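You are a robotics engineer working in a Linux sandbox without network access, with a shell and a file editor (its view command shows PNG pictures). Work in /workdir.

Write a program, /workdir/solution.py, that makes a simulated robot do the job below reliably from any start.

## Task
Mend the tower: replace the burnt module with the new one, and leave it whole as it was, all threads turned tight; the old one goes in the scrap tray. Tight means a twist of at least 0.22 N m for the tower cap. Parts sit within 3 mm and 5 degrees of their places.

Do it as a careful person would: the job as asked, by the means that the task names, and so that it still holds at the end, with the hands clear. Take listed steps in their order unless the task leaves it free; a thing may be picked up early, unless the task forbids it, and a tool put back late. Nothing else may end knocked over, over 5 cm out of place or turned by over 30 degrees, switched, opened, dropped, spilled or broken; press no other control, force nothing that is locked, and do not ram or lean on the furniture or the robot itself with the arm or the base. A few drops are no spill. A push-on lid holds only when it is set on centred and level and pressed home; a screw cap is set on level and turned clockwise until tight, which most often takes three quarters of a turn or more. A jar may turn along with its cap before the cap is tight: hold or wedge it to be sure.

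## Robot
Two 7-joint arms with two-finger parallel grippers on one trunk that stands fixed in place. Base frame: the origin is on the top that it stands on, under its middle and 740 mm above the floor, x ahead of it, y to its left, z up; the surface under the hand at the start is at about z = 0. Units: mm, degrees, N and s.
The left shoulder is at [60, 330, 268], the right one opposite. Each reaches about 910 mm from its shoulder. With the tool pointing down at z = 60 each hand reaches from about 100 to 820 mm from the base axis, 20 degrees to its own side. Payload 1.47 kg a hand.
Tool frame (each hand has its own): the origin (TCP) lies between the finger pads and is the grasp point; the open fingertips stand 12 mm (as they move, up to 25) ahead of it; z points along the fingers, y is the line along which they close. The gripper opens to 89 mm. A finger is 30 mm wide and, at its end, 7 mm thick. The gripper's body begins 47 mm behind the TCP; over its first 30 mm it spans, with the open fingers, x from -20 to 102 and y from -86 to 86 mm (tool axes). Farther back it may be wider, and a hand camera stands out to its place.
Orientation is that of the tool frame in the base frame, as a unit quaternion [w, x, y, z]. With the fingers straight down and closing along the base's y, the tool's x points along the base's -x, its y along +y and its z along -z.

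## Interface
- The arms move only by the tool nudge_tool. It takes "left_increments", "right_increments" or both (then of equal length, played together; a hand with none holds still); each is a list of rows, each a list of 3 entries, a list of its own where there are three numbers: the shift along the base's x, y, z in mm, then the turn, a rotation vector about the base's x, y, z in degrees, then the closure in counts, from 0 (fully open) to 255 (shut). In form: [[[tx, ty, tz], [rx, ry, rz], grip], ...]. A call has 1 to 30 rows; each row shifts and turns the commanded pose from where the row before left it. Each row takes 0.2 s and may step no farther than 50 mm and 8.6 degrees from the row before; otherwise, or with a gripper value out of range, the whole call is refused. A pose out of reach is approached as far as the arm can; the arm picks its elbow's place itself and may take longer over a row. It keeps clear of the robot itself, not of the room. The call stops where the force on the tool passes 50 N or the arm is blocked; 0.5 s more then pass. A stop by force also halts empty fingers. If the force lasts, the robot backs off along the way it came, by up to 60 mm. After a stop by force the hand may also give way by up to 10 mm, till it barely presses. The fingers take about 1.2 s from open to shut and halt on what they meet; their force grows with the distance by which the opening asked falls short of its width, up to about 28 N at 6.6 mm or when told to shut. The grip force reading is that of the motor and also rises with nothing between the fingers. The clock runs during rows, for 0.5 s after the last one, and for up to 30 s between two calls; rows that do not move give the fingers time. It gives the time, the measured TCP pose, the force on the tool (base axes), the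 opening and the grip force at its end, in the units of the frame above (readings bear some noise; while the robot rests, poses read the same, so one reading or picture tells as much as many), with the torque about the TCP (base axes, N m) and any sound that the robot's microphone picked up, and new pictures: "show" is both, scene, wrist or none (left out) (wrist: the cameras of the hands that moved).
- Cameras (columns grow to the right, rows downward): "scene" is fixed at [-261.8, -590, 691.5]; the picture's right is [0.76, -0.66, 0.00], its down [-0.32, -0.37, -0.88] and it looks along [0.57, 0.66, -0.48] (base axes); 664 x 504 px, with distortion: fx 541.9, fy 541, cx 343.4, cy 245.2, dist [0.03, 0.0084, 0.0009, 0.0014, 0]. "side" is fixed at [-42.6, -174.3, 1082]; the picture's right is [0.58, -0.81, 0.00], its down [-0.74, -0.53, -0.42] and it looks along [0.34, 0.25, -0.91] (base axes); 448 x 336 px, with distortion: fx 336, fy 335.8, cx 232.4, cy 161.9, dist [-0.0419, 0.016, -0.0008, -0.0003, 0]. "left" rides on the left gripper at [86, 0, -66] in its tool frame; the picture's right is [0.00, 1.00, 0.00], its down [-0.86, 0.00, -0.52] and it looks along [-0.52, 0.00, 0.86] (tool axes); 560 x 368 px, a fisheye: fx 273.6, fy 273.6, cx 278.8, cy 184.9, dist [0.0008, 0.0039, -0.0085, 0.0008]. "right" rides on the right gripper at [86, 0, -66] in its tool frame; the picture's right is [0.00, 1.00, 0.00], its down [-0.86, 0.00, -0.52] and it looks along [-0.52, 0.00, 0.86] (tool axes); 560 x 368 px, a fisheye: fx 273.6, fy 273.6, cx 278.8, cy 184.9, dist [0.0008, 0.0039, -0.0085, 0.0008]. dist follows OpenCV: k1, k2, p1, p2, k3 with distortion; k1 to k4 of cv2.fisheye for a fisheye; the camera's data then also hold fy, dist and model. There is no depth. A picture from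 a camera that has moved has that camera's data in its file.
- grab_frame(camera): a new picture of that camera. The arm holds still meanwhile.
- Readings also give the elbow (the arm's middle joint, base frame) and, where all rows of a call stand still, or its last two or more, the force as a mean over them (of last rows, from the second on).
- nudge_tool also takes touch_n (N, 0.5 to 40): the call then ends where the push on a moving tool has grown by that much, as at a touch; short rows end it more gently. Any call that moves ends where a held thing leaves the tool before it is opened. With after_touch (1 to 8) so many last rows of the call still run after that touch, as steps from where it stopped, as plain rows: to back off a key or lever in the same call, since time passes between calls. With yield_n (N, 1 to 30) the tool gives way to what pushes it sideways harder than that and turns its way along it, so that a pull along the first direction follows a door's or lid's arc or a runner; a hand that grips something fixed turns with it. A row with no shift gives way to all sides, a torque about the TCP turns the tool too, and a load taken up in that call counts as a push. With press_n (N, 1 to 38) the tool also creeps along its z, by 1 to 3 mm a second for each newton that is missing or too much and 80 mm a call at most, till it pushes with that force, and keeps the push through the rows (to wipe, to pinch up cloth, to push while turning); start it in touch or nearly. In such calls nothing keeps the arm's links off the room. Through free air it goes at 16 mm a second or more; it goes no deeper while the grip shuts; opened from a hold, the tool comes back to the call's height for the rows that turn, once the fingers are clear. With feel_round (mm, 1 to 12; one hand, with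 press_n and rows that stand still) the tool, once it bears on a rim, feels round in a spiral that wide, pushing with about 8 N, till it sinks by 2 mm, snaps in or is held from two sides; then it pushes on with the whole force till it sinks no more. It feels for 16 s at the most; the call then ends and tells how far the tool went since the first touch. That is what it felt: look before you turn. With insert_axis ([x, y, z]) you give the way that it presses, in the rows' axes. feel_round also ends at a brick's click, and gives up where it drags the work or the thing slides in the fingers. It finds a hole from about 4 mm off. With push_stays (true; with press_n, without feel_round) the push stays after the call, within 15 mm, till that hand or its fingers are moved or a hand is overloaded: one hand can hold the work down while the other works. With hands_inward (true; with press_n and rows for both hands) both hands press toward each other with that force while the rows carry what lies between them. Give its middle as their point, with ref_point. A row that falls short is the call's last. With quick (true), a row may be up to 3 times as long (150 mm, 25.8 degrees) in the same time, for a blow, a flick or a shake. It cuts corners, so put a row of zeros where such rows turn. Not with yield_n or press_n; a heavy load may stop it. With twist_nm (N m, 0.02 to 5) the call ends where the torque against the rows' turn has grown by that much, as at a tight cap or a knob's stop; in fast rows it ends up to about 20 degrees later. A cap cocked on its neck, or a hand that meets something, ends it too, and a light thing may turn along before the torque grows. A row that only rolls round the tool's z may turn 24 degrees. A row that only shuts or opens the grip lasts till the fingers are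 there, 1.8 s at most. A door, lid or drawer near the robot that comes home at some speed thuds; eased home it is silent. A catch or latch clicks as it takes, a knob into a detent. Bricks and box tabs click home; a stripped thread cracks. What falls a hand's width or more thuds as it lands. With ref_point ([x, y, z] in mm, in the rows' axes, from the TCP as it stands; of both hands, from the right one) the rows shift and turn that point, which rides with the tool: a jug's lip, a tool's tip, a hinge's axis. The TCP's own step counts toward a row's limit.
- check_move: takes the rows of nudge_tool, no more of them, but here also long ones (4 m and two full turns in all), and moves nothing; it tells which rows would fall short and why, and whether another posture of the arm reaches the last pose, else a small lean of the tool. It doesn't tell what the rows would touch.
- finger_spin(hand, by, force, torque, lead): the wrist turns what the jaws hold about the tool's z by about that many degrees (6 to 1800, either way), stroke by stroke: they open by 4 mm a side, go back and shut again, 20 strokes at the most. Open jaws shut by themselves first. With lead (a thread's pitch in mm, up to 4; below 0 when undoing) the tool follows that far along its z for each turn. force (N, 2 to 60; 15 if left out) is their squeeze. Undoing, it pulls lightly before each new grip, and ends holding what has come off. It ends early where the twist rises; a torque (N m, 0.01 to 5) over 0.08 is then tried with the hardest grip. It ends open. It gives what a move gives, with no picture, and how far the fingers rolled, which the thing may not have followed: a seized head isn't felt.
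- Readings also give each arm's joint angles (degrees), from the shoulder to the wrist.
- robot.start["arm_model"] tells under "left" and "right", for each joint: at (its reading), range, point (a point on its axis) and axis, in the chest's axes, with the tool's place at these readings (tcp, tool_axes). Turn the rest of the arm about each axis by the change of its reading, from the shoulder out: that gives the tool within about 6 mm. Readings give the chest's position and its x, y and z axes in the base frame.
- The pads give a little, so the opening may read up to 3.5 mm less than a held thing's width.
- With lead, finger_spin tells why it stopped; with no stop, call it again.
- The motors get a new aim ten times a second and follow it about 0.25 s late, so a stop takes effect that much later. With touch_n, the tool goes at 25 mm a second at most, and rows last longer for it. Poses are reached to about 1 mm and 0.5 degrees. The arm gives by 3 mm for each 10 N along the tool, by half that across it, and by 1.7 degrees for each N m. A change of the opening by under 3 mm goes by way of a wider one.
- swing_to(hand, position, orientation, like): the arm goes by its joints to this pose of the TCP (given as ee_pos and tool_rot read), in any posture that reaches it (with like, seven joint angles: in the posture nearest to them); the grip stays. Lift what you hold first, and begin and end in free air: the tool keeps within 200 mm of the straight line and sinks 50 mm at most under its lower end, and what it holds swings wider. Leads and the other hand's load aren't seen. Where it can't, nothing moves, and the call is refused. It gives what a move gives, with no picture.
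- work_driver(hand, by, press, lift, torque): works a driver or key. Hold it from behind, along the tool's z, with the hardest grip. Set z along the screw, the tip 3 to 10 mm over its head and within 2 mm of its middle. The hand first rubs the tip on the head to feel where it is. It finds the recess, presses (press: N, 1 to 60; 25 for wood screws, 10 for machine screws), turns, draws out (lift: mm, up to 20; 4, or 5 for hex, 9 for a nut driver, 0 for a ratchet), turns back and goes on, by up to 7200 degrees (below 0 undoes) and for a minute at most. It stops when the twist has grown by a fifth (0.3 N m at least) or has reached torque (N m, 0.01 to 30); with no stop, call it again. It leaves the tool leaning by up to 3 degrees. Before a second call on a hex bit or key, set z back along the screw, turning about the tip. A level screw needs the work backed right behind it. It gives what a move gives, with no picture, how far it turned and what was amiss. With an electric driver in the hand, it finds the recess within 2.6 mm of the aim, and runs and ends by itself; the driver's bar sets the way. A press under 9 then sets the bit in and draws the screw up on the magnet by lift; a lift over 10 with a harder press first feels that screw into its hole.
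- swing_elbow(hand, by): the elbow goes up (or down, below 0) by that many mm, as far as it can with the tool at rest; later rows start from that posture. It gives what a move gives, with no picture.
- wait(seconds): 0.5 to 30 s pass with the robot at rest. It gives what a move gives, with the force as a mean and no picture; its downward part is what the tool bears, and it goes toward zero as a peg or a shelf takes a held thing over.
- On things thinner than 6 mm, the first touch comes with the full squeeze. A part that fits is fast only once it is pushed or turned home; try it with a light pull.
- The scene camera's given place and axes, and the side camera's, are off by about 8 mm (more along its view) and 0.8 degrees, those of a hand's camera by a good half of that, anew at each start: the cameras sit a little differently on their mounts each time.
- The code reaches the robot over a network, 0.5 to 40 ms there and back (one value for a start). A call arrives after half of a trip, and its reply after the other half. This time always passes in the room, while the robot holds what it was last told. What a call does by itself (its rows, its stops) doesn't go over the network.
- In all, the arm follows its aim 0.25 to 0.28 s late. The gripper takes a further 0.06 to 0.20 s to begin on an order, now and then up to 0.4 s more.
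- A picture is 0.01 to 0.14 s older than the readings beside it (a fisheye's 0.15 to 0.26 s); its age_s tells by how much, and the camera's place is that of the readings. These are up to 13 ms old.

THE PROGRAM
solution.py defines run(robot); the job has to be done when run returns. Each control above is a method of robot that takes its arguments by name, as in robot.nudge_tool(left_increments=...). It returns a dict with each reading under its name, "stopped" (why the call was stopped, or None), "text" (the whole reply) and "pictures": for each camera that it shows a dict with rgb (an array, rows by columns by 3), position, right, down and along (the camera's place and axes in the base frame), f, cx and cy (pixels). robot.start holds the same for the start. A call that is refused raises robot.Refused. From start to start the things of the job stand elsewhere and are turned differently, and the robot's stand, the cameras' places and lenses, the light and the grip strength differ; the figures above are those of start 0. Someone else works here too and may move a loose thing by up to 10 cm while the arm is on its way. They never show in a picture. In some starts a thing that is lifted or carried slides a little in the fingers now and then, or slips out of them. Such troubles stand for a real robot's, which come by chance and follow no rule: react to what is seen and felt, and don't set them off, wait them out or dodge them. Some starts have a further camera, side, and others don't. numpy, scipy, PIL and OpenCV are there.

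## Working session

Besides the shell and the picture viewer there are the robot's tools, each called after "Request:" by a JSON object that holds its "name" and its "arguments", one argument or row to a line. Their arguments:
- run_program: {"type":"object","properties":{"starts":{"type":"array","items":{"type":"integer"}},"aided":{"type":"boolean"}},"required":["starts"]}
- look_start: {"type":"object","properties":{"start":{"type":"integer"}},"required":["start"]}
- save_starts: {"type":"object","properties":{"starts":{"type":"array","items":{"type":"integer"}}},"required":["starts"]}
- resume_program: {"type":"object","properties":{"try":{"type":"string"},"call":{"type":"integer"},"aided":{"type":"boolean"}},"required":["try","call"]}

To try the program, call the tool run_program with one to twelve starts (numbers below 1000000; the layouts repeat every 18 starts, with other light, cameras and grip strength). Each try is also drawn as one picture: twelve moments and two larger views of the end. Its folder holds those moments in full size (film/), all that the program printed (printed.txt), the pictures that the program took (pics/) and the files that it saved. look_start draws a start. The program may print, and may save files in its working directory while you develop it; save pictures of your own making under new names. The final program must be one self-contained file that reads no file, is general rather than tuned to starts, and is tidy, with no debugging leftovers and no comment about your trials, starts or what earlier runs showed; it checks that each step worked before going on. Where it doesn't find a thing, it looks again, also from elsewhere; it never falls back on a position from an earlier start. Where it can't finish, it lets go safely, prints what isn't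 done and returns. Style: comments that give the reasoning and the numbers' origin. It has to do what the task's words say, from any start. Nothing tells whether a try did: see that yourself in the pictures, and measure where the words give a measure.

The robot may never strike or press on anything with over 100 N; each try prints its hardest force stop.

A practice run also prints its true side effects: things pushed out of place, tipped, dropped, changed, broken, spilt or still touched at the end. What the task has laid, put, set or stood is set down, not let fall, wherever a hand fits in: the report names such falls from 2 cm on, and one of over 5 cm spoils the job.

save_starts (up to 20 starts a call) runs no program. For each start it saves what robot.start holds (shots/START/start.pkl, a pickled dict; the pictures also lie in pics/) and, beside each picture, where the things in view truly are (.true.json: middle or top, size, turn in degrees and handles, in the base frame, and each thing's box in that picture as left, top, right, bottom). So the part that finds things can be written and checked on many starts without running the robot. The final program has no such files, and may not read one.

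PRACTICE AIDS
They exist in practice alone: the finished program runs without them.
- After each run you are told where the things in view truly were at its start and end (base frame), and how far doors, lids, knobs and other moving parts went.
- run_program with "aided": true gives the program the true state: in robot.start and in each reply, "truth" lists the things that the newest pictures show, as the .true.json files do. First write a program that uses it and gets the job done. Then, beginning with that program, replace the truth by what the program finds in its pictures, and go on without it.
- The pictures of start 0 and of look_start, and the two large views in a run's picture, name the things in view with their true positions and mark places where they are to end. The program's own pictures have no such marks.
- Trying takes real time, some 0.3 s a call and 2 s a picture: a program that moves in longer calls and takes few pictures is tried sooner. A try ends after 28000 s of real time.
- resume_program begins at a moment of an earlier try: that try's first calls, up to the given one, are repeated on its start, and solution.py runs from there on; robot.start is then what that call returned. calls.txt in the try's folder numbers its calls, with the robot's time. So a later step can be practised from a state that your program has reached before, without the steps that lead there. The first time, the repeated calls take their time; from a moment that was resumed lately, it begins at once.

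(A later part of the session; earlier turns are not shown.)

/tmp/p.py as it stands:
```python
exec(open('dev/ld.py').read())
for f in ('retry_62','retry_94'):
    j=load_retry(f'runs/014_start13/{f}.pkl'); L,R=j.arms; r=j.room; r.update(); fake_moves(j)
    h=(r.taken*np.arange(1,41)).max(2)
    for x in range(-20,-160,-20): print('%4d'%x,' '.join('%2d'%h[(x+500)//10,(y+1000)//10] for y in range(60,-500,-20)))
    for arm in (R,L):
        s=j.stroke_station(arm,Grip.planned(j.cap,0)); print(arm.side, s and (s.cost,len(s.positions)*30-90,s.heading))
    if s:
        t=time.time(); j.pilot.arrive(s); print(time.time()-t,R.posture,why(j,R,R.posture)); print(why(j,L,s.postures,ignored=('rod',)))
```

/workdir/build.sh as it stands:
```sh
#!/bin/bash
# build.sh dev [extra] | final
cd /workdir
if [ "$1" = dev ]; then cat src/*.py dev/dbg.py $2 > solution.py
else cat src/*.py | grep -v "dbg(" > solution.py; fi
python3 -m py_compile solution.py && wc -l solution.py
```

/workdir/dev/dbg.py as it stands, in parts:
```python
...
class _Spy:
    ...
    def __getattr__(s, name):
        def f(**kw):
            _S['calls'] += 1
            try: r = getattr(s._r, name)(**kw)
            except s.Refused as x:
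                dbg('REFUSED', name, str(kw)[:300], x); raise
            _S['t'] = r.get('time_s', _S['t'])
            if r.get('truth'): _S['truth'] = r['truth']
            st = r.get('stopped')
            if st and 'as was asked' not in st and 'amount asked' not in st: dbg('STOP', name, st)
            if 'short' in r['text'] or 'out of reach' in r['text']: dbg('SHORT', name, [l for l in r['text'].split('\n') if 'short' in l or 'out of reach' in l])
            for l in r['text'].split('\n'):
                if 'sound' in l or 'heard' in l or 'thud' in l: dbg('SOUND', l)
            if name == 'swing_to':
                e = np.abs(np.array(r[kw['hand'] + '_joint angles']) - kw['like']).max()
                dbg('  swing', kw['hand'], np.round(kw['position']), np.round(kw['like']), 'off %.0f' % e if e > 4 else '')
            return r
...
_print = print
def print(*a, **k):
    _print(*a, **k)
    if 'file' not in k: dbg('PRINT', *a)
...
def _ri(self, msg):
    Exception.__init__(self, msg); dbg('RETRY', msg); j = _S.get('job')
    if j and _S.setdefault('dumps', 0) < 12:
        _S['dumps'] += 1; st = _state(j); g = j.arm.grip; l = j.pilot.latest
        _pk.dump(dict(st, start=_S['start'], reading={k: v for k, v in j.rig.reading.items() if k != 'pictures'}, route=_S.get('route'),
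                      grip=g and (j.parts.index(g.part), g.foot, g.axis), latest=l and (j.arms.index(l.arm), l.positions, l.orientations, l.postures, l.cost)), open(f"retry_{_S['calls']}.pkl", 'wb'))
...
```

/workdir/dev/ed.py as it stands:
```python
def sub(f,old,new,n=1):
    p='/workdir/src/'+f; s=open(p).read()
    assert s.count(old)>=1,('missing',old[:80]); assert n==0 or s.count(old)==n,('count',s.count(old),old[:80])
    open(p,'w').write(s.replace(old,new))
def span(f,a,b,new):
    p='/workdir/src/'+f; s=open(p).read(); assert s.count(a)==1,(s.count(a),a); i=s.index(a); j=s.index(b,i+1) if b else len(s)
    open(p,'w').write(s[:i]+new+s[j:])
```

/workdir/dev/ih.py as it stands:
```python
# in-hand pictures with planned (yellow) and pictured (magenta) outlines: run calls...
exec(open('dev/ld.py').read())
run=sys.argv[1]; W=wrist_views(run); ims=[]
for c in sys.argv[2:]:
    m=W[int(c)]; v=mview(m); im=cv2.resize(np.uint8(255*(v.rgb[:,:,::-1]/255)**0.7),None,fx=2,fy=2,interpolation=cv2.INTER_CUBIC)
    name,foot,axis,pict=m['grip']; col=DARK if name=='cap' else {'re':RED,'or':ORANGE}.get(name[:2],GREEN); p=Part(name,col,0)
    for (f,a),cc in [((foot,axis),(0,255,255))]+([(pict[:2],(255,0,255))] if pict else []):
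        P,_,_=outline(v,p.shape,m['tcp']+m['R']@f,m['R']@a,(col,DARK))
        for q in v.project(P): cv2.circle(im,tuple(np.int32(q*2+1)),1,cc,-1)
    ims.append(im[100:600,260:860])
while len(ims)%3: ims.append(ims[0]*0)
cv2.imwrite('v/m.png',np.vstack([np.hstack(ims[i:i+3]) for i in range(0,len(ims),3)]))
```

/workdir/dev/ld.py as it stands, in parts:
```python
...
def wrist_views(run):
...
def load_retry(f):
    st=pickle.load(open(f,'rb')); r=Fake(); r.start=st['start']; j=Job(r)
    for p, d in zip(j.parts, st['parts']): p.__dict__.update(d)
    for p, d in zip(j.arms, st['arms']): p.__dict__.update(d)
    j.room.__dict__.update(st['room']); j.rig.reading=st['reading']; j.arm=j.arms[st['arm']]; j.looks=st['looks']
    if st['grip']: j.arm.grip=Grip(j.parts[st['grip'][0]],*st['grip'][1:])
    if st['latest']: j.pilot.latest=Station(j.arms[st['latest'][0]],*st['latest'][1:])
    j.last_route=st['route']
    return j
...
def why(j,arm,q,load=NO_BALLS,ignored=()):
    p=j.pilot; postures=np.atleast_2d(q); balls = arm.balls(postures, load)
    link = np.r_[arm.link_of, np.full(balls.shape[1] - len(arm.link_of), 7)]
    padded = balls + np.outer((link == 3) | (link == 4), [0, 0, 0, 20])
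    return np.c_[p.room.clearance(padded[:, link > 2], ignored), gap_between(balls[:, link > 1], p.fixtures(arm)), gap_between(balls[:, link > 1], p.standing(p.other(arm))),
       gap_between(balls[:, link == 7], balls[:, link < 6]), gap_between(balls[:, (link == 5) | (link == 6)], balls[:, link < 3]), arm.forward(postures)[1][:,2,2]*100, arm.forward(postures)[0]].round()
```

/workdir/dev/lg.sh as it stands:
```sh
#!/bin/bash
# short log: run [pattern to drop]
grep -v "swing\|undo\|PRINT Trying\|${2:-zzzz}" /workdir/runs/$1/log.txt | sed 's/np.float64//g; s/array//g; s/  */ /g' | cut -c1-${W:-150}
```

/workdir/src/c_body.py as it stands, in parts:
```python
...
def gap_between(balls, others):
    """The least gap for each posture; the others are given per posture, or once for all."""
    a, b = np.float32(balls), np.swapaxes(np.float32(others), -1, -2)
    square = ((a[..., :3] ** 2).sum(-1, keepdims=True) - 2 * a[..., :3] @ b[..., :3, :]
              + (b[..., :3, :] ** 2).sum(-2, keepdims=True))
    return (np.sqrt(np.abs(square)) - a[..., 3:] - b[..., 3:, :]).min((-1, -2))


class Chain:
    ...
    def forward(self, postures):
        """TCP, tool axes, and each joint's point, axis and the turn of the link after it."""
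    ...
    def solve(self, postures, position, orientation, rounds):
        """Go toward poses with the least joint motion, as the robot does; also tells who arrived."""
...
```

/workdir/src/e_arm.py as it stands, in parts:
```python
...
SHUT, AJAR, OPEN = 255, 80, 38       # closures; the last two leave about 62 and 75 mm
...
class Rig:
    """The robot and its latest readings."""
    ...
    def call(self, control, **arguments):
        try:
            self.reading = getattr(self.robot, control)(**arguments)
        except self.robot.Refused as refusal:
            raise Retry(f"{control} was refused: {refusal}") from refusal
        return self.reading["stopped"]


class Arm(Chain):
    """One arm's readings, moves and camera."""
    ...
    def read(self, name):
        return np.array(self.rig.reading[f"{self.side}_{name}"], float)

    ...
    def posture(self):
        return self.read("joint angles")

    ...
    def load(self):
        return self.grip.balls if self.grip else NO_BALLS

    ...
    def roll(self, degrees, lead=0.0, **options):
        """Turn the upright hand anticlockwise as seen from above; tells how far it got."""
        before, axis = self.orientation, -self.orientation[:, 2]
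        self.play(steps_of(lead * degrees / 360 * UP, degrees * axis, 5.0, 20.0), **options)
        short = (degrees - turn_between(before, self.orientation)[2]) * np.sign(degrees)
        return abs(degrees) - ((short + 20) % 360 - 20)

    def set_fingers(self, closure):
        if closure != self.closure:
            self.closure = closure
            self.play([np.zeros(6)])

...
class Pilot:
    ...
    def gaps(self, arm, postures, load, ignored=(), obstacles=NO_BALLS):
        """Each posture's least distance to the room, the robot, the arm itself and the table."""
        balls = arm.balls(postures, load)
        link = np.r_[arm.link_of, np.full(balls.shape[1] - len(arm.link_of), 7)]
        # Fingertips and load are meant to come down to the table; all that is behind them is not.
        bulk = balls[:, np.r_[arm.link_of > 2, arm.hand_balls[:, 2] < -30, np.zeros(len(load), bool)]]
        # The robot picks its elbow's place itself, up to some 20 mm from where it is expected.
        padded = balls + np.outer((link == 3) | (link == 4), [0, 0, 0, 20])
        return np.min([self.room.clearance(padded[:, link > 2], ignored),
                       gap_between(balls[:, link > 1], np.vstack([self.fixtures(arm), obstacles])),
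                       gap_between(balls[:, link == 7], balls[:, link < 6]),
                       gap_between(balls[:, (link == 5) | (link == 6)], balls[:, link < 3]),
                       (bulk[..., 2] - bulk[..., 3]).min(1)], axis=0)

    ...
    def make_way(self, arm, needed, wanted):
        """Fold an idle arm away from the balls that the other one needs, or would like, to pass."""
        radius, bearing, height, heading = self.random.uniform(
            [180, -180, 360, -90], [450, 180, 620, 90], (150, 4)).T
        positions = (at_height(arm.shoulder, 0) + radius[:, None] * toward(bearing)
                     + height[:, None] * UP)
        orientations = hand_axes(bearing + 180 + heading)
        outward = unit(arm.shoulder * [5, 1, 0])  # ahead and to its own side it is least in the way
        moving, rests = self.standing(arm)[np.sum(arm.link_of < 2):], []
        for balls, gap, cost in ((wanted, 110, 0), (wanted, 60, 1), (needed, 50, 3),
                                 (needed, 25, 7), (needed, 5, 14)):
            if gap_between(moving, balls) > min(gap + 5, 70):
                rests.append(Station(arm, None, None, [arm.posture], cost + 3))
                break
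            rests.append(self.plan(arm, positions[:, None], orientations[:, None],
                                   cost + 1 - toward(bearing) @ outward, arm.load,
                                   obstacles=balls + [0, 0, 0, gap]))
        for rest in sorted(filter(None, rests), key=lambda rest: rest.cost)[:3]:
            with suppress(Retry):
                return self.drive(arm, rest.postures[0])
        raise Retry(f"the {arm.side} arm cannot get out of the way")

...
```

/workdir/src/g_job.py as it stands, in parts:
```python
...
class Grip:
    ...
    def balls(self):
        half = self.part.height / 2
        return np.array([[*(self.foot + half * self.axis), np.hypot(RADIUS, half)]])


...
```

```bash
cd /workdir; cat > /tmp/e.py <<'EOF'
exec(open('/workdir/dev/ed.py').read())
sub('e_arm.py','np.sum(arm.link_of < 2):]','np.sum(arm.link_of == 0):]')
sub('e_arm.py','gap_between(balls[:, link > 1], np.vstack','gap_between(balls[:, link > 0], np.vstack')
sub('e_arm.py','(needed, 25, 7), (needed, 5, 14)):','(needed, 20, 7), (needed, 0, 14)):')
sub('e_arm.py','> min(gap + 5, 70)','> min(gap + 10, 70)')
EOF
python3 /tmp/e.py; python3 /tmp/p.py | grep -v "^ *-[0-9]* "; ./build.sh dev
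```

```text
right None
left (np.float64(6.463154393018269), 60, -40.00000000000002)
1.6644861698150635 [-84.56  51.2  144.26 124.84 -27.47  99.28  50.1 ] [[  57.  284.   37.   79.  133. -100.  304. -173.  361.]]
[[  51.   31.   23.   79.  146. -100.   40. -197.  193.]
 [  35.   30.   35.   79.  141. -100.   40. -197.  144.]
 [  37.   18.   21.   79.  141. -100.   40. -197.  144.]
 [  75.   20.   19.   79.  142. -100.   40. -197.  144.]
 [  74.   21.   22.   79.  147. -100.   40. -197.  193.]]
right None
left (np.float64(6.045615235792555), 60, -30.00000000000003)
0.9489550590515137 [-74.62  68.34 151.65  98.23 -42.45 139.18  49.46] [[  25.  274.   26.   75.  176. -100.  327. -375.  469.]]
[[  73.   21.   15.   79.  146. -100.   40. -200.  193.]
 [  71.   23.   23.   79.  142. -100.   40. -200.  144.]
 [  69.   18.   21.   79.  142. -100.   40. -200.  144.]
 [  75.   15.   18.   79.  142. -100.   40. -200.  144.]
 [  74.   16.   21.   79.  147. -100.   40. -200.  193.]]
1809 solution.py
```

Request:
{"name": "run_program", "arguments": {
  "starts": [13,7],
  "aided": true
}}

```text
start 13: the program ran to its end; ended at 893 s after 640 calls; force stops 0; side effects: none; picture: runs/015_start13/film.png
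truly, at the start (base frame, mm): new module middle [15.0, 105.0, 19.0], turned -20.0 degrees; orange module middle [40.0, -200.0, 72.0], turned 90.0 degrees; red module middle [40.0, -200.0, 104.0], turned 90.0 degrees; tower cap middle [40.0, -200.0, 128.0], turned 90.0 degrees; burnt module middle [40.0, -200.0, 41.0], turned 90.0 degrees; scrap top [50.0, -490.0, 4.0], turned 90.0 degrees
truly, at the end (base frame, mm): new module middle [40.0, -200.0, 41.0], turned 0.0 degrees; orange module middle [-300.0, 150.0, 19.0], turned 75.0 degrees; red module middle [150.0, -48.0, 19.0], turned -110.0 degrees; tower cap middle [200.0, -150.0, 11.0], turned 158.0 degrees; burnt module middle [50.0, -486.0, 23.0], turned -24.0 degrees; scrap top [50.0, -490.0, 4.0], turned 90.0 degrees; notebook middle [-120.0, 350.0, 7.0], turned 84.0 degrees; tower leaflet middle [-177.0, -246.0, 133.0], turned 86.0 degrees
Trying again: the burnt module is not in the fingers.
Trying again: swing_to was refused: it found no way there; nothing moved.
Trying again: swing_to was refused: it found no way there; nothing moved.
Trying again: the right arm found no clear route.
Trying again: swing_to was refused: it found no way there; nothing moved.
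Trying again: swing_to was refused: it found no way there; nothing moved.
Trying again: swing_to was refused: it found no way there; nothing moved.
Trying again: the orange module does not slide down the rod.
Trying again: the orange module did not come to rest at the height expected.
Trying again: the orange module did not come to rest at the height expected.
Trying again: the orange module did not come to rest at the height expected.
Trying again: the orange module did not come to rest at the height expected.
Trying again: the orange module did not come to rest at the height expected.
Trying again: the orange module did not come to rest at the height expected.
Trying again: the orange module did not come to rest at the height expected.
Trying again: the orange module did not come to rest at the height expected.
Trying again: the orange module did not come to rest at the height expected.
Trying again: the orange module did not come to rest at the height expected.
Trying again: the orange module did not come to rest at the height expected.
Trying again: the orange module did not come to rest at the height expected.
Trying again: the orange module did not come to rest at the height expected.
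Trying again: the orange module did not come to rest at the height expected.
Trying again: the right arm found no clear route.
Trying again: the right arm found no clear route.
Trying again: the orange module did not come to rest at the height expected.
Trying again: the orange module did not come to rest at the height expected.
Trying again: the orange module did not come to rest at the height expected.
Stopped: ten attempts at one step failed. Not done: put the orange module back; put the red module back; screw the cap on tight.
sim 893 s, 640 calls, real 711 s, cpu 86 s

start 7: the program ran to its end; ended at 584 s after 373 calls; force stops 0; side effects: none; picture: runs/015_start7/film.png
truly, at the start (base frame, mm): new module middle [270.0, 212.0, 19.0], turned 62.0 degrees; orange module middle [260.0, 300.0, 72.0], turned -90.0 degrees; red module middle [260.0, 300.0, 104.0], turned -90.0 degrees; tower cap middle [260.0, 300.0, 128.0], turned -90.0 degrees; burnt module middle [260.0, 300.0, 41.0], turned -90.0 degrees; scrap top [250.0, 590.0, 4.0], turned -90.0 degrees; tower leaflet middle [452.0, 365.0, 133.0], turned -87.0 degrees; scrap tray middle [250.0, 590.0, 15.0], turned -90.0 degrees
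truly, at the end (base frame, mm): new module middle [260.0, 300.0, 41.0], turned 72.0 degrees; orange module middle [261.0, 299.0, 72.0], turned 22.0 degrees; red module middle [260.0, 300.0, 104.0], turned -21.0 degrees; tower cap middle [260.0, 300.0, 128.0], turned 88.0 degrees; burnt module middle [254.0, 596.0, 23.0], turned 109.0 degrees; scrap top [250.0, 590.0, 4.0], turned -90.0 degrees; tower leaflet middle [452.0, 365.0, 133.0], turned -87.0 degrees; scrap tray middle [250.0, 590.0, 15.0], turned -90.0 degrees; hard hat middle [480.0, 820.0, 70.0], turned -70.0 degrees
The tower is mended.
sim 584 s, 373 calls, real 461 s, cpu 29 s
```

```bash
cd /workdir; W=140 dev/lg.sh 015_start7 "search\|room at\| way " | tail -n +3; echo;  W=140 dev/lg.sh 015_start13 "search\|room at" | awk '/put the burnt/{p=1} p' | head -75
```

```text
[42 60s] == choose an arm
[42 60s] arm left [None, (4.5), (5.1), (3.3)]
[42 60s] arm right [(3.9), (3.5), None, (3.5)]
[42 60s] == unscrew the cap
[65 103s] calib right [ 6.98 -2. -4.99 -0.31 0.47 -0.33] [260.03 300.1 0. ] 0.7
[105 187s] grip cap dfoot [-1. -0.43 2.16] dang 0.81 shares 0.12 0.38 open 48.5
[105 187s] SLID 2.42
[110 193s] TRUTH-model [0.45 0.8 1.64] tilt 1 0.16
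[110 193s] grip cap dfoot [-0.01 -0.45 -0.05] dang 0.28 shares 0.67 0.66 open 48.5
[111 194s] TRUTH-model [-0.35 0.95 1.45] tilt 1 0.23
[112 198s] TRUTH-model [0.45 1.35 1.85] tilt 1 0.23
[112 198s] set down cap -1.15 [ 0. -0.4 0.3]
[117 204s] refresh cap 0.92 [150.97 102.05 0. ] [0. 0. 1.] [150.58 100.68 -1.15]
[117 204s] TRUTH-seen cap [ 0.03 -0.05 1. ] tilt 0 0
[117 204s] == take off the red module
[125 216s] grip red module dfoot [ 0.17 -0.23 -0.81] dang 1.67 shares 0.61 0.63 open 49.7
[131 223s] grip red module dfoot [ 0.12 -0.09 -0.84] dang 1.53 shares 0.67 0.65 open 49.7
[133 229s] set down red module 0.1 [-1. -0.1 0.3]
[138 234s] refresh red module 0.86 [400.9 50.17 -0. ] [0. 0. 1.] [400.96 50.38 0.1 ]
[138 234s] TRUTH-seen red module [ 0.1 -0.17 0.5 ] tilt 0 0
[138 234s] == take off the orange module
[153 257s] grip orange module dfoot [ 0.19 -0.26 -0.87] dang 1.5 shares 0.66 0.67 open 49.0
[158 262s] grip orange module dfoot [ 0.29 -0.22 -0.88] dang 1.34 shares 0.75 0.72 open 49.0
[160 267s] set down orange module 0.4 [0. 0.5 0.7]
[165 272s] refresh orange module 0.93 [249.82 50.14 0. ] [0. 0. 1.] [250.05 50.56 0.4 ]
[165 272s] TRUTH-seen orange module [ 0.18 -0.14 0.5 ] tilt 0 0
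[165 272s] == put the burnt module in the scrap tray
[184 310s] calib left [-3.49 -0.65 -3.43 -0.76 -0.24 -0.37] [259.88 299.74 0. ] 0.7
[192 325s] grip burnt module dfoot [-0.7 -0.07 2.14] dang 2.01 shares 0.16 0.58 open 49.4
[192 325s] SLID 2.25
[198 332s] grip burnt module dfoot [ 0.16 -0.26 -0.01] dang 0.11 shares 0.58 0.61 open 49.4
[198 332s] tray 0.89 [250. 590. 0.] [255. 595. 0.]
[199 334s] TRUTH-model [-0.58 0.82 1.22] tilt 2 0.32
[200 338s] TRUTH-model [-0.95 0.56 1.41] tilt 1 0.44
[200 338s] set down burnt module 2.79 [-0.7 -0.1 1.1]
[205 343s] refresh burnt module 0.67 [253.74 596.11 4. ] [0. 0. 1.] [255.1 595.43 2.79]
[205 343s] TRUTH-seen burnt module [ 0.26 -0.11 0.5 ] tilt 0 0
[205 343s] == fit the new module
[211 351s] refresh new module 0.96 [270.58 211.69 0. ] [0. 0. 1.] [266.52 206.44 0. ]
[211 351s] TRUTH-seen new module [-0.58 0.31 0.5 ] tilt 0 0
[215 356s] refresh new module 0.71 [272.38 209.4 0. ] [0. 0. 1.] [270.58 211.69 0. ]
[215 356s] TRUTH-seen new module [-2.38 2.6 0.5 ] tilt 0 0
[220 362s] grip new module dfoot [-0.54 -0.23 2.14] dang 1.26 shares 0.17 0.62 open 48.8
[220 362s] SLID 2.22
[225 366s] TRUTH-model [ 0.38 -0.78 1.45] tilt 1 0.13
[225 366s] grip new module dfoot [-0.36 -0.13 0.19] dang 0.26 shares 0.69 0.7 open 48.8
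[231 373s] TRUTH-model [ 0.14 -0.85 1.23] tilt 1 0.43
[231 373s] 133.97 over rod [ 0.05 0.23 133.97]
[232 377s] TRUTH-model [-0.26 0.35 1.83] tilt 1 0.43
[232 377s] 107.37 on rod [ 0.45 0.03 107.37] [-1.3 -0.6 0.3]
[233 382s] TRUTH-model [0.04 0.15 1.63] tilt 0 0.43
[233 382s] 20.57 slide [ 0.15 0.23 20.57] [-0.1 0.2 0.6] stopped in row 23 (left hand): the force on the tool changed by as much as was aske
[238 389s] on rod? new module [((0.79), (-0.1)), ((0.0), (96.0)), ((0.0), (103.0))]
[238 389s] == put the orange module back
[242 392s] refresh orange module 0.93 [249.6 49.2 0. ] [0. 0. 1.] [249.82 50.14 0. ]
[242 392s] TRUTH-seen orange module [0.4 0.8 0.5] tilt 0 0
[246 398s] refresh orange module 0.78 [248.43 46.07 0. ] [0. 0. 1.] [249.6 49.2 0. ]
[246 398s] TRUTH-seen orange module [1.57 3.93 0.5 ] tilt 0 0
[250 403s] grip orange module dfoot [-0.48 -0.2 1.86] dang 1.24 shares 0.3 0.67 open 48.8
[250 403s] SLID 1.93
[255 407s] grip orange module dfoot [ 0.51 -0.22 -0.37] dang 0.67 shares 0.76 0.75 open 48.8
[257 411s] TRUTH-model [0.18 0.25 1.24] tilt 1 0.14
[257 411s] 134.96 over rod [ -0.1 -0.03 134.96]
[258 415s] 106.46 on rod [ 0.1 0.07 106.46] [-0.3 0.2 -0.6]
[259 419s] TRUTH-model [0.08 0.05 1.24] tilt 1 0.14
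[259 419s] 52.96 slide [ 0. 0.17 52.96] [ 0.6 0.5 -0.4] stopped in row 18 (left hand): the force on the tool changed by as much as was asked
[264 425s] on rod? orange module [((0.74), (-0.7)), ((0.03), (65.6)), ((0.03), (67.2))]
[264 425s] == put the red module back
[270 431s] refresh red module 0.94 [400.1 49.25 -0. ] [0. 0. 1.] [400.9 50.17 -0. ]
[270 431s] TRUTH-seen red module [0.9 0.75 0.5 ] tilt 0 0
[274 436s] refresh red module 0.71 [398.93 48.44 -0. ] [0. 0. 1.] [400.1 49.25 -0. ]
[274 436s] TRUTH-seen red module [2.07 1.56 0.5 ] tilt 0 0
[278 441s] grip red module dfoot [-1.18 -0.04 2.22] dang 1.81 shares 0.37 0.77 open 49.0
[278 441s] SLID 2.51
[283 446s] TRUTH-model [ 0.18 -0.57 1.33] tilt 2 0.13
[283 446s] grip red module dfoot [ 0.4 -0.03 -0.44] dang 0.41 shares 0.7 0.7 open 49.0
[287 451s] TRUTH-model [ 0.07 -0.89 1.33] tilt 2 0.11
[287 451s] 134.87 over rod [ 0.09 0.15 134.87]
[288 454s] 116.38 on rod [ 0.42 -0.02 116.38] [-0.9 -0.5 -0.6]
[289 460s] STOP nudge_tool stopped in row 2 (left hand): it sank and bears again, or is held from two sides; the commanded pose is now the m
[289 460s] TRUTH-model [ 0.54 -0.58 1.55] tilt 0 0.86
[289 460s] 84.65 felt [ 0.33 -0.01 84.65] [170.0, -230.0]
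the left tool went since the first touch: [0.2, -0.1, -31.9]
chest position: [0.2, -0.2, 268.0]
chest axes: [[1.0, 0.0, 0.0], [0.0, 1.0, 0.0], [0.0, 0.0, 1.0]]
stopped in row 2 (left hand): it sank and bears again, or is held from two sides; the commanded pose is now the measured one
[290 461s] TRUTH-model [ 0.51 -0.6 1.66] tilt 0 0.78
[290 461s] 84.55 slide [ 0.41 0.03 84.55] [-1.2 0. 1.2] stopped in row 3 (left hand): the force on the tool changed by as much as was asked;
[295 467s] on rod? red module [((0.61), (-2.4)), ((0.1), (13.5)), ((0.1), (13.6))]
[295 467s] == screw the cap on tight
[302 476s] refresh cap 0.92 [150.52 101.32 0. ] [0. 0. 1.] [150.97 102.05 0. ]
[302 476s] TRUTH-seen cap [0.48 0.68 1. ] tilt 0 0
[306 481s] refresh cap 0.95 [150.74 101.51 0. ] [0. 0. 1.] [150.52 101.32 0. ]
[306 481s] TRUTH-seen cap [0.26 0.49 1. ] tilt 0 0
[310 486s] grip cap dfoot [-1.26 -0.44 1.58] dang 0.49 shares 0.62 0.65 open 48.2
[317 496s] grip cap dfoot [-1.25 -0.41 1.46] dang 0.34 shares 0.51 0.49 open 48.2
[321 500s] 135.2 over rod [ 0.07 -0.04 135.2 ]
[322 503s] 121.8 on rod [ 0.11 0.36 121.8 ] [-1. -0.3 1.5]
[323 506s] do up 240.16 240.16 0.02 [260.3 300.1 146.8] [0.3 2.7 0.4] None
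[329 518s] do up 240.49 480.65 -0.01 [259.9 299.8 147.2] [ 0. -2.1 1.2] None
[333 527s] do up 240.31 720.96 0.06 [260.8 299.7 145.9] [3.6 1.9 1.1] None
[337 536s] do up 240.63 961.59 -0.01 [260.2 299.9 144.8] [2.3 2.3 1.5] None
[341 545s] do up 240.44 1202.03 -0.05 [260.1 299.8 143.3] [-0.4 0.6 1.2] None
[347 557s] do up 238.88 1440.91 -0.12 [259.9 299.9 144.1] [-2.2 -1.9 1.5] stopped in row 13 (right hand): the torque grew by the amount aske
[351 563s] step 4.49 0.27
[352 564s] step 9.9 0.22
[353 565s] step 14.51 0.39
[357 568s] step 19.07 0.46
[361 572s] step 23.38 0.48
[365 576s] step 27.77 0.64
[368 579s] do up 27.77 1468.69 0.24 [260. 299.9 143.3] [ 0.2 -0.6 -0.1] None
[373 584s] on rod? cap [((0.57), (-1.2)), ((0.57), (-1.2)), ((0.57), (-1.2))]
[373 584s] PRINT The tower is mended.

[293 442s] == put the burnt module in the scrap tray
[293 442s] way burnt module left 32.0 2.53 None
[293 442s] way burnt module right 32.0 3.34 5.8
[315 477s] calib right [ 1.77 -4.97 -1.45 -0.75 0.09 0.15] [ 40.21 -199.93 0. ] 0.75
[315 477s] way burnt module right 32.0 2.77 5.5
[315 477s] way burnt module left 32.0 2.69 None
[322 492s] STOP nudge_tool stopped in row 9 (right hand): the held thing left the tool; the commanded pose is now the measured one
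[322 492s] RETRY the burnt module is not in the fingers
[328 500s] on rod? burnt module [((0.32), (0.4)), ((0.0), (96.0)), ((0.0), (103.0))]
[328 500s] way burnt module right 32.0 3.45 5.63
[328 500s] way burnt module left 32.0 2.83 None
[338 518s] grip burnt module dfoot [-0.17 -0.06 0.81] dang 0.94 shares 0.32 0.5 open 49.3
[346 531s] grip burnt module dfoot [-0.13 -0.07 0.79] dang 0.93 shares 0.41 0.58 open 49.3
[350 535s] grip burnt module dfoot [-0.59 -0.14 1.12] dang 1.02 shares 0.38 0.52 open 49.3
[350 535s] RETRY the right arm found no clear route
[352 539s] grip burnt module dfoot [-0.56 -0.14 1.1 ] dang 1.04 shares 0.37 0.52 open 49.3
[355 541s] grip burnt module dfoot [-0.55 -0.14 1.09] dang 1.01 shares 0.36 0.52 open 49.3
[358 548s] grip burnt module dfoot [-0.54 -0.14 1.09] dang 1.02 shares 0.37 0.52 open 49.3
[361 549s] grip burnt module dfoot [-0.54 -0.14 1.09] dang 1.03 shares 0.37 0.52 open 49.3
[372 564s] grip burnt module dfoot [-0.24 -0.27 0.77] dang 1.05 shares 0.42 0.58 open 49.3
[372 564s] tray 0.91 [ 45. -490. 0.] [ 50. -485. 0.]
[374 570s] set down burnt module 4.63 [-0.7 0.7 1.1]
[379 575s] refresh burnt module 0.61 [ 50.24 -486.16 4. ] [0. 0. 1.] [ 50.29 -486.38 4.63]
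[379 575s] TRUTH-seen burnt module [-0.24 0.16 0.5 ] tilt 0 0
[379 575s] == fit the new module
[379 575s] way new module right 0.0 3.2 None
[379 575s] way new module right 32.0 3.19 3.42
[389 590s] refresh new module 0.96 [ 15.29 104.66 0. ] [0. 0. 1.] [ 15.76 107.51 0. ]
[389 590s] TRUTH-seen new module [-0.29 0.34 0.5 ] tilt 0 0
[393 595s] refresh new module 0.78 [ 15.5 105.73 0. ] [0. 0. 1.] [ 15.29 104.66 0. ]
[393 595s] TRUTH-seen new module [-0.5 -0.73 0.5 ] tilt 0 0
[397 600s] grip new module dfoot [-0.06 0.04 0.35] dang 0.75 shares 0.54 0.5 open 49.0
[403 608s] grip new module dfoot [-0.01 -0.04 0.21] dang 0.86 shares 0.77 0.77 open 49.0
[409 615s] 134.0 over rod [ 0.32 0.16 134. ]
[410 619s] 108.1 on rod [ 0.52 -0.94 108.1 ] [-0.7 0.4 -0.6]
[411 624s] 22.19 slide [-0.84 -0.61 22.19] [1. 0. 0.1] stopped in row 23 (right hand): the force on the tool changed by as much as was asked
[416 631s] on rod? new module [((0.93), (2.0)), ((0.0), (96.0)), ((0.0), (103.0))]
[416 631s] == put the orange module back
[416 631s] way orange module right 32.0 2.51 2.19
[420 634s] refresh orange module 0.92 [ 249.78 -250.42 0. ] [0. 0. 1.] [ 249.75 -250.56 0. ]
[420 634s] TRUTH-seen orange module [ 0.22 -0.58 0.5 ] tilt 0 0
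[424 639s] refresh orange module 0.74 [ 249.55 -249.78 0. ] [0. 0. 1.] [ 249.78 -250.42 0. ]
[424 639s] TRUTH-seen orange module [ 0.45 -1.22 0.5 ] tilt 0 0
[432 650s] TRUTH-model [ -0.22 -0.31 -27.02] tilt 0 0.34
[434 651s] TRUTH-model [ -0.22 -0.11 -27.72] tilt 0 0.34
[434 651s] grip orange module dfoot [ 2.8 -0.3 4.75] dang 1.45 shares 0.07 0.1 open 48.6
[442 660s] TRUTH-model [ -0.37 -0.23 -27.61] tilt 0 0.15
[442 660s] grip orange module dfoot [ 4.55 -0.26 6.88] dang 8.67 shares 0.03 0.13 open 48.6
[448 667s] TRUTH-model [ -0.03 0.46 -27.19] tilt 0 0.23
[448 667s] 134.39 over rod [ 0.89 0.46 134.39]
[449 671s] TRUTH-model [ 0.28 0.35 -27.29] tilt 0 0.19
[449 671s] 107.49 on rod [ -0.44 0.6 107.49] [ 0.2 -0.2 -0.9]
[450 673s] TRUTH-model [ 0.36 -0.24 -26.29] tilt 0 0.34
[450 673s] 80.49 slide [-0.46 1.17 80.49] [ 1. 0.1 -0.5] stopped in row 8 (right hand): the force on the tool changed by as much as was aske
[451 674s] TRUTH-model [ 0.27 -0.16 -27.38] tilt 0 0.3
[452 675s] TRUTH-model [ -0.31 -0.05 -26.29] tilt 0 0.19
[452 675s] 80.49 slide [ 0.17 -1.01 80.49] [0.9 0.1 0.1] stopped in row 2 (right hand): the force on the tool changed by as much as was aske
[453 676s] TRUTH-model [ -0.43 0.34 -26.68] tilt 0 0.3
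[454 677s] TRUTH-model [ 0.39 0.14 -26.39] tilt 0 0.22
[454 677s] 80.59 slide [-0.53 -0.2 80.59] [ 0.4 -0.3 -0.3] stopped in row 2 (right hand): the force on the tool changed by as much as was as
[455 677s] TRUTH-model [ -0.42 0.05 -27.09] tilt 0 0.19
[456 678s] TRUTH-model [ 0.28 -0.04 -26.19] tilt 0 0.25
[456 678s] 80.39 slide [-0.41 0.95 80.39] [-0.1 -0.1 0.4] stopped in row 2 (right hand): the force on the tool changed by as much as was ask
[457 679s] TRUTH-model [ 0.29 -0.05 -27.09] tilt 0 0.19
[458 680s] TRUTH-model [ 0.28 -0.14 -25.99] tilt 0 0.25
[458 680s] 80.19 slide [-0.41 1.05 80.19] [-0.1 -0.3 1.1] stopped in row 2 (right hand): the force on the tool changed by as much as was ask
[459 681s] TRUTH-model [ -0.11 -0.25 -26.59] tilt 0 0.19
[460 682s] TRUTH-model [ 0.09 -0.35 -25.99] tilt 0 0.19
[460 682s] 80.19 slide [-1.23 0.29 80.19] [ 0.6 -0.4 0.4] stopped in row 2 (right hand): the force on the tool changed by as much as was ask
[461 682s] TRUTH-model [ -0.41 0.65 -26.79] tilt 0 0.19
[461 682s] RETRY the orange module does not slide down the rod
[464 686s] TRUTH-model [ 0.31 0.28 -26.31] tilt 0 0.16
[464 686s] grip orange module dfoot [ 1.88 -0.13 3.14] dang 6.19 shares 0.05 0.13 open 48.6
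[469 690s] TRUTH-model [ -0.06 0.34 -26.69] tilt 0 0.15
[469 690s] grip orange module dfoot [1.08 0.21 4.95] dang 7.15 shares 0.11 0.1 open 48.6
```

```bash
cd /workdir; sed -i "s/dbg('REFUSED', name, str(kw)\[:300\], x)/dbg('REFUSED', name, *([kw['hand'], np.round(kw['position']), np.round(kw['like'])] if name == 'swing_to' else [str(kw)[:200], x])); _S['refused'] = kw/; s/route=_S.get('route'),/route=_S.get('route'), refused=_S.get('refused'),/" dev/dbg.py; sed -i "s/j.last_route=st\['route'\]/j.last_route=st['route']; j.refused=st.get('refused')/" dev/ld.py
awk '/^\[338/{p=1} /^\[372/{p=0} p' runs/015_start13/log.txt | grep "swing " | cut -c1-100;  awk '/^\[338/{p=1} /^\[372/{p=0} p' runs/015_start13/log.txt | grep REFUSED | sed "s/'orientation.*'like//" | sed -E 's/([0-9])\.[0-9]+/\1/g' | cut -c1-130; grep -c REFUSED runs/015_start13/log.txt; cat > /tmp/p.py <<'EOF'
exec(open('dev/ld.py').read())
W=wrist_views('runs/015_start7'); print([t for t in W[373]['truth'] if 'cap' in t['name']])
EOF
python3 /tmp/p.py; python3 dev/ih.py runs/015_start13 434 442 338
```

```text
[339 522s]   swing left [369. 379. 603.] [  60.   26. -124.   49.   35.  140.  -41.] 
[340 524s]   swing left [393. 388. 647.] [ 48.  16. -92.  31.  19. 135. -42.] off 4
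[341 525s]   swing left [380. 318. 769.] [ 39.   9. -48.   8.   1. 124. -47.] 
[342 527s]   swing left [329. 396. 626.] [-18.  -4.   4.  45.   0. 139. -64.] 
[343 529s]   swing left [329. 396. 406.] [-18. -36.   3. 119.   2.  97. -66.] 
[347 534s]   swing right [ 187. -147.  389.] [-40.  10. 103. 101.  -2. 139.  23.] 
[362 551s]   swing left [279. 323. 487.] [ -7. -39.   4. 106.   3. 113. -48.] 
[363 553s]   swing right [ 254. -182.  438.] [-34.  -9.  72.  90.  -8. 141.   8.] 
[364 555s]   swing right [ 194. -355.  507.] [-42. -37.  38. 103. -23. 138. -23.] 
[368 562s]   swing right [  79. -513.  341.] [-56. -48.  10. 141. -26. 107. -36.] 
[369 563s]   swing right [  54. -487.   98.] [-81. -33.  16. 170. -11.  68. -32.] 
[344 529s] REFUSED swing_to {'hand': 'right', 'position': [240, -172, 317], ': [-38, -4, 70, 110, 7, 125 it found no way there; no
[348 534s] REFUSED swing_to {'hand': 'right', 'position': [42, -156, 473], ': [-5, -57, 24, 103, 25, 1 it found no way there; noth
[353 539s] REFUSED swing_to {'hand': 'right', 'position': [140, -69, 432], ': [-16, -32, 71, 89, -0, it found no way there; nothin
[356 541s] REFUSED swing_to {'hand': 'right', 'position': [298, -211, 559], ': [11, 1, 12, 54, 3, 148 it found no way there; nothi
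[359 548s] REFUSED swing_to {'hand': 'right', 'position': [227, -307, 422], ': [-22, -18, 37, 109, -12 it found no way there; noth
[365 555s] REFUSED swing_to {'hand': 'right', 'position': [-40, -408, 514], ': [-51, -64, 4, 115, -38,  it found no way there; not
7
[{'name': 'tower cap', 'centre': [260.0, 300.0, 128.0], 'size': [50.0, 50.0, 21.0], 'yaw': 88.0, 'tilt': 0, 'foot_top_z': [118.0, 139.0]}]
```

View /workdir/v/m.png

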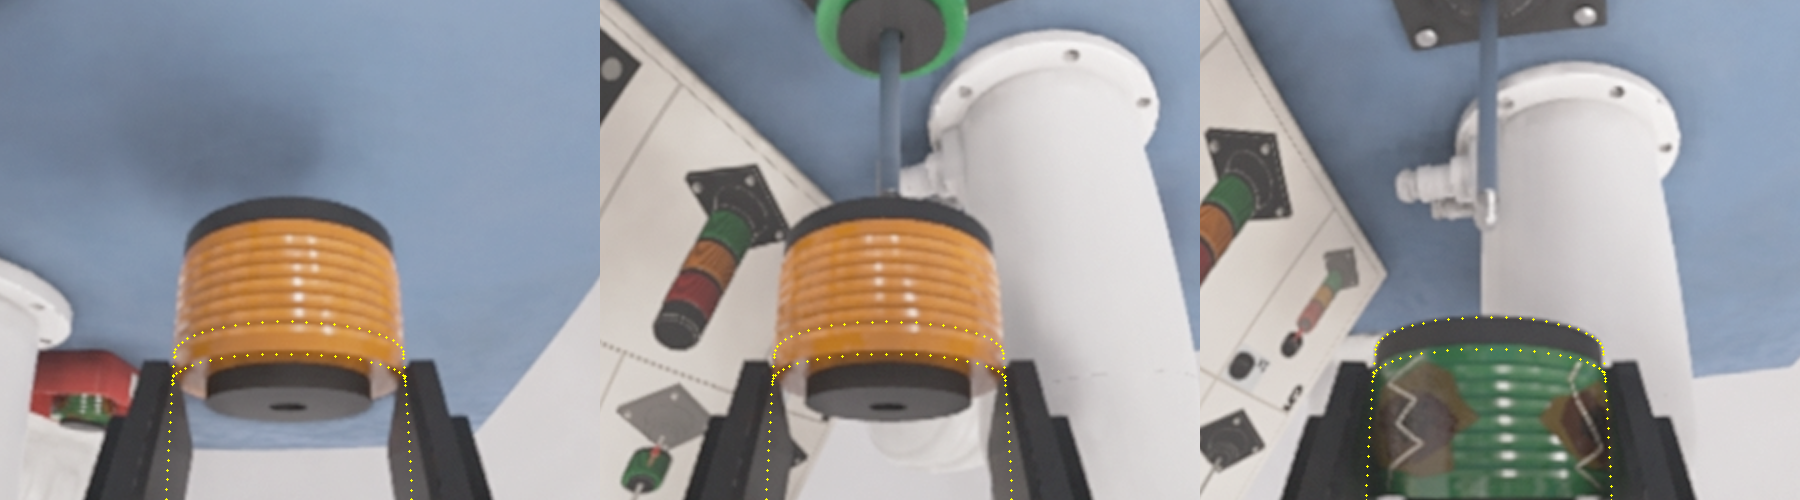

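```bash
cd /workdir; cat > /tmp/p.py <<'EOF'
exec(open('dev/ld.py').read())
import re
for l in open('runs/015_start13/log.txt'):
    if 'REFUSED' in l:
        c=int(l[1:].split()[0]); nums=[float(x) for x in re.findall(r'-?\d+\.\d+(?:e-?\d+)?',l)]
        f=[g for k in (c,c+1) for g in glob.glob(f'runs/015_start13/retry_{k}.pkl')]
        if not f: continue
        j=load_retry(f[0]); R=j.arms[1]; like=np.r_[nums[7:12],0,0]; like[5]=130; like[6]=R.posture[6]
        O=Rotation.from_quat(np.roll(nums[3:7],-1)).as_matrix()
        q,ok=R.solve(like[None],np.array(nums[:3]),O,20); print(c,R.posture,q[0],ok); 
        P=np.linspace(R.posture,q[0],4); ax=R.forward(P)[1]@j.arm.grip.axis
        print(np.c_[why(j,R,P,j.arm.load),np.degrees(np.arccos(ax[:,2]))].round().astype(int).tolist())
EOF
python3 /tmp/p.py
```

```text
83 [-112.6    0.    35.    67.7    0.1  112.2  -67.3] [-39.36  -7.68 -40.95  93.4   -5.04  92.41 -36.76] [ True]Traceback (most recent call last):
  File "/tmp/p.py", line 11, in <module>
    P=np.linspace(R.posture,q[0],4); ax=R.forward(P)[1]@j.arm.grip.axis
                                                        ^^^^^^^^^^^^^^^
AttributeError: 'NoneType' object has no attribute 'axis'
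```

```bash
cd /workdir; sed -i 's/if not f: continue/if not f or c<100: continue/' /tmp/p.py; python3 /tmp/p.py; grep -B1 -m1 REFUSED runs/015_start13/log.txt | sed "s/'orientation.*'like//" | sed -E 's/([0-9])\.[0-9]+/\1/g' | cut -c1-130
```

```text
344 [-50.7  48.3 144.8 155.6 -10.1  96.   32.6] [-34.89  -3.54  67.28 110.79   7.81 125.5   -5.6 ] [ True]
[[21, 72, 221, 38, 73, -85, 41, -196, 194, 0], [55, 91, 194, 31, 87, -60, 88, -178, 215, 22], [68, 177, 276, 43, 109, -47, 167, -165, 244, 31], [31, 236, 325, 79, 138, -57, 241, -173, 317, 24]]
348 [-38.2  11.3 101.3 101.1  -1.9 139.6  24.2] [ -8.06 -58.78  24.92 103.35  25.34 143.48  34.69] [ True]
[[87, 208, 232, 71, 150, -52, 187, -147, 389, 29], [117, 202, 235, 66, 150, -50, 165, -138, 391, 36], [83, 146, 267, 73, 158, -74, 123, -137, 425, 30], [37, 120, 294, 72, 172, -97, 43, -156, 473, 23]]
353 [-38.2  11.3 101.4 101.2  -1.9 139.6  24.2] [-13.37 -28.03  72.36  89.93  -1.58 131.87  17.72] [ True]
[[87, 207, 232, 71, 150, -52, 186, -147, 389, 29], [139, 190, 215, 76, 155, -58, 179, -115, 388, 29], [125, 174, 176, 77, 160, -67, 166, -89, 402, 31], [80, 101, 138, 78, 166, -74, 141, -70, 432, 37]]
356 [-38.2  11.3 101.4 101.2  -1.9 139.6  24.2] [ 10.55   1.4   13.53  54.78   3.61 148.74 -40.22] [ True]
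[[87, 207, 232, 71, 150, -52, 186, -147, 389, 29], [61, 224, 269, 63, 171, -63, 245, -144, 430, 20], [32, 213, 344, 56, 194, -77, 287, -167, 489, 17], [44, 208, 406, 54, 211, -91, 298, -212, 559, 23]]
359 [-38.2  11.3 101.4 101.2  -1.9 139.6  24.2] [-19.73 -18.39  35.15 109.   -12.27 139.7   12.01] [ True]
[[87, 207, 232, 71, 150, -52, 186, -147, 389, 29], [54, 233, 260, 66, 146, -44, 225, -186, 376, 36], [45, 228, 340, 72, 149, -45, 241, -242, 391, 39], [34, 208, 396, 70, 158, -55, 227, -307, 422, 36]]
365 [-42.7 -36.7  38.2 102.8 -23.6 137.8 -23.4] [-41.59 -63.19   3.7  113.87 -40.02 140.4  -46.79] [ True]
[[52, 131, 356, 67, 164, -65, 194, -355, 508, 32], [74, 107, 337, 66, 167, -70, 123, -383, 529, 31], [67, 87, 322, 66, 170, -77, 42, -400, 532, 27], [48, 75, 312, 66, 171, -84, -40, -409, 514, 21]]
[80 143s]   swing left [  -9. -168.  201.] [ 27.  57.  93. 104. -47.  83. 100.] off 4
[83 144s] REFUSED swing_to {'hand': 'right', 'position': [101, -766, 408], ': [-38, -7, -41, 93, -5 it found no way there; nothing
```

```bash
cd /workdir; cat >> /tmp/p.py <<'EOF'
        g=R.forward(np.linspace(R.posture,q[0],8))[1][:,2]; print('   tip',np.degrees(np.arccos(np.clip(g@g[0],-1,1))).round())
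acc=np.array([[-50.7,48.3,144.8,155.6,-10.1,96,32.6],[-40,10,103,101,-2,139,23],[-34,-9,72,90,-8,141,8],[-42,-37,38,103,-23,138,-23],[-56,-48,10,141,-26,107,-36],[-81,-33,16,170,-11,68,-32]])
for a,b in zip(acc,acc[1:]):
    g=R.forward(np.linspace(a,b,8))[1][:,2]; print('   tip accepted',np.degrees(np.arccos(np.clip(g@g[0],-1,1))).round())
EOF
python3 /tmp/p.py | grep tip
```

```text
   tip [ 0. 11. 20. 27. 30. 31. 29. 25.]
   tip [ 0.  8. 15. 21. 26. 32. 39. 47.]
   tip [ 0.  5. 10. 15. 21. 27. 34. 41.]
   tip [ 0.  8. 16. 23. 31. 38. 44. 50.]
   tip [ 0.  5.  9. 13. 16. 19. 21. 22.]
   tip [ 0.  2.  3.  5.  7. 10. 13. 16.]
   tip accepted [ 0.  6. 12. 17. 21. 24. 26. 28.]
   tip accepted [ 0.  2.  3.  5.  7. 10. 12. 15.]
   tip accepted [ 0.  2.  4.  6.  7.  8.  9. 10.]
   tip accepted [ 0.  1.  3.  5.  7. 10. 13. 16.]
   tip accepted [ 0.  2.  5.  7. 10. 12. 14. 16.]
```

```bash
cd /workdir; cat > dev/e6.py <<'EOF'
def run(robot):
    st=_pk.load(open('/workdir/runs/015_start7/state_0_0.pkl','rb')); robot.start=st['start']
    rig=Rig(robot); arm=Arm(rig,'right'); arm.closure=SHUT; rig.call('wait',seconds=0.5)
    def rd(tag):
        T=[arm.read('wrist_torque')[2]]
        for _ in range(7): rig.call('wait',seconds=0.5); T.append(arm.read('wrist_torque')[2])
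        rig.call('wait',seconds=3); 
        t=[x for x in rig.reading.get('truth',[]) if 'cap' in x['name']]
        _print(tag,np.array(T),'mean %.2f'%np.mean(T),'long',arm.read('wrist_torque')[2],t and t[0]['yaw'],[l for l in rig.reading['text'].split('\n') if 'sound' in l])
    rd('now'); a=0
    for i in range(9): a+=arm.roll(-6); rd('+%.0f'%a)
    arm.set_fingers(AJAR); rd('open'); arm.set_fingers(SHUT); rd('shut'); a=0
    for i in range(6): a+=arm.roll(4); rd('-%.0f'%a)
    _print(rig.reading['text'][:900])
EOF
./build.sh dev dev/e6.py
```

```text
1823 solution.py
```

Request:
{"name": "resume_program", "arguments": {
  "try": "015_start7",
  "call": 347,
  "aided": true
}}

```text
start 7: the program ran to its end; ended at 763 s after 162 calls; force stops 0; side effects: st cap is still touched; picture: runs/016_start7/film.png
truly, at the start (base frame, mm): new module middle [270.0, 212.0, 19.0], turned 62.0 degrees; orange module middle [260.0, 300.0, 72.0], turned -90.0 degrees; red module middle [260.0, 300.0, 104.0], turned -90.0 degrees; tower cap middle [260.0, 300.0, 128.0], turned -90.0 degrees; burnt module middle [260.0, 300.0, 41.0], turned -90.0 degrees; scrap top [250.0, 590.0, 4.0], turned -90.0 degrees; tower leaflet middle [452.0, 365.0, 133.0], turned -87.0 degrees; scrap tray middle [250.0, 590.0, 15.0], turned -90.0 degrees
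truly, at the end (base frame, mm): new module middle [260.0, 300.0, 41.0], turned 71.0 degrees; orange module middle [261.0, 299.0, 72.0], turned 22.0 degrees; red module middle [260.0, 300.0, 104.0], turned -21.0 degrees; tower cap middle [260.0, 300.0, 128.0], turned 84.0 degrees; burnt module middle [254.0, 596.0, 23.0], turned 109.0 degrees; scrap top [250.0, 590.0, 4.0], turned -90.0 degrees; tower leaflet middle [452.0, 365.0, 133.0], turned -87.0 degrees; scrap tray middle [250.0, 590.0, 15.0], turned -90.0 degrees; hard hat middle [480.0, 820.0, 70.0], turned -70.0 degrees
now [-0.13 -0.11 -0.06 -0.08 -0.07 -0.03 -0.05 -0.05] mean -0.07 long -0.02 117.0 []
+5 [0.19 0.19 0.14 0.09 0.09 0.02 0.02 0.1 ] mean 0.10 long 0.08 111.0 []
+11 [ 0.29  0.09  0.24  0.08 -0.03  0.06  0.11 -0.02] mean 0.10 long 0.07 105.0 []
+16 [ 0.3   0.16  0.01 -0.06 -0.04 -0.08 -0.11 -0.1 ] mean 0.01 long -0.03 99.0 []
+22 [ 0.44  0.18  0.22  0.07  0.27 -0.06  0.34  0.38] mean 0.23 long 0.0 94.0 []
+26 [0.67 0.71 0.41 0.26 0.14 0.53 0.18 0.02] mean 0.36 long 0.45 89.0 []
+31 [0.83 0.56 0.23 0.19 0.6  0.58 0.   0.28] mean 0.41 long 0.31 84.0 []
+37 [0.56 0.27 0.45 0.13 0.1  0.22 0.05 0.35] mean 0.27 long 0.43 83.0 []
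+42 [ 0.45  0.02  0.19  0.24  0.02 -0.16  0.24 -0.08] mean 0.11 long -0.18 83.0 []
+48 [ 0.28  0.23  0.21  0.11  0.13 -0.25 -0.23 -0.22] mean 0.03 long -0.32 83.0 []
open [0.02 0.01 0.03 0.   0.02 0.01 0.01 0.02] mean 0.01 long 0.02 83.0 []
shut [-0.09  0.17  0.06 -0.2  -0.33 -0.05 -0.09  0.07] mean -0.06 long 0.01 83.0 []
-4 [-0.46 -0.08  0.11  0.08 -0.34 -0.09  0.23  0.11] mean -0.06 long 0.14 84.0 []
-7 [-0.42 -0.21  0.1   0.28  0.25 -0.03 -0.12 -0.17] mean -0.04 long -0.2 84.0 []
-11 [-0.28  0.17  0.   -0.09  0.01  0.1   0.43  0.44] mean 0.10 long 0.0 84.0 []
-14 [-0.16  0.04  0.37  0.44  0.12  0.51  0.36  0.2 ] mean 0.23 long 0.54 83.0 []
-17 [-0.3   0.26 -0.09  0.08 -0.19 -0.19 -0.21  0.13] mean -0.06 long 0.37 83.0 []
-20 [-0.72 -0.47 -0.49 -0.29 -0.1  -0.22 -0.42 -0.34] mean -0.38 long -0.28 84.0 []
time_s: 762.6
left_ee_pos: [337.9, 655.7, 395.4]
left_tool_rot: [0.002, 0.992, 0.125, -0.001]
left_ft_force: [0.0, 0.0, 0.0]
left_mean force: [-0.12, 0.04, -0.03]
left_wrist_torque: [-0.03, 0.02, -0.01]
left_opening: 75.3
left_grip_force: 0.1
left_joint angles: [1.7, -12.1, -44.5, 98.1, -8.3, 90.8, -27.8]
left_elbow: [36.4, 368.4, 561.8]
right_ee_pos: [259.7, 300.3, 143.4]
right_tool_rot: [-0.002, 0.911, -0.413, -0.002]
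right_ft_force: [-0.7, 4.4, -1.6]
right_mean force: [-1.64, 2.03, -1.54]
right_wrist_torque: [-0.37, 0.35, -0.28]
right_opening: 49.0
right_grip_force: 25.2
right_joint angles: [74.8, 42.9, -3.8, 69.3, 3.0, 67.7, 119.7]
right_elbow: [123.1, -99.7, 445.2]
chest position: [0.2, -0.2, 268.0]
chest axes: [[1.0, 0.0, 0.0], [0.0, 1.0, 0.0], [0.0, 0.0, 1.0]]
```

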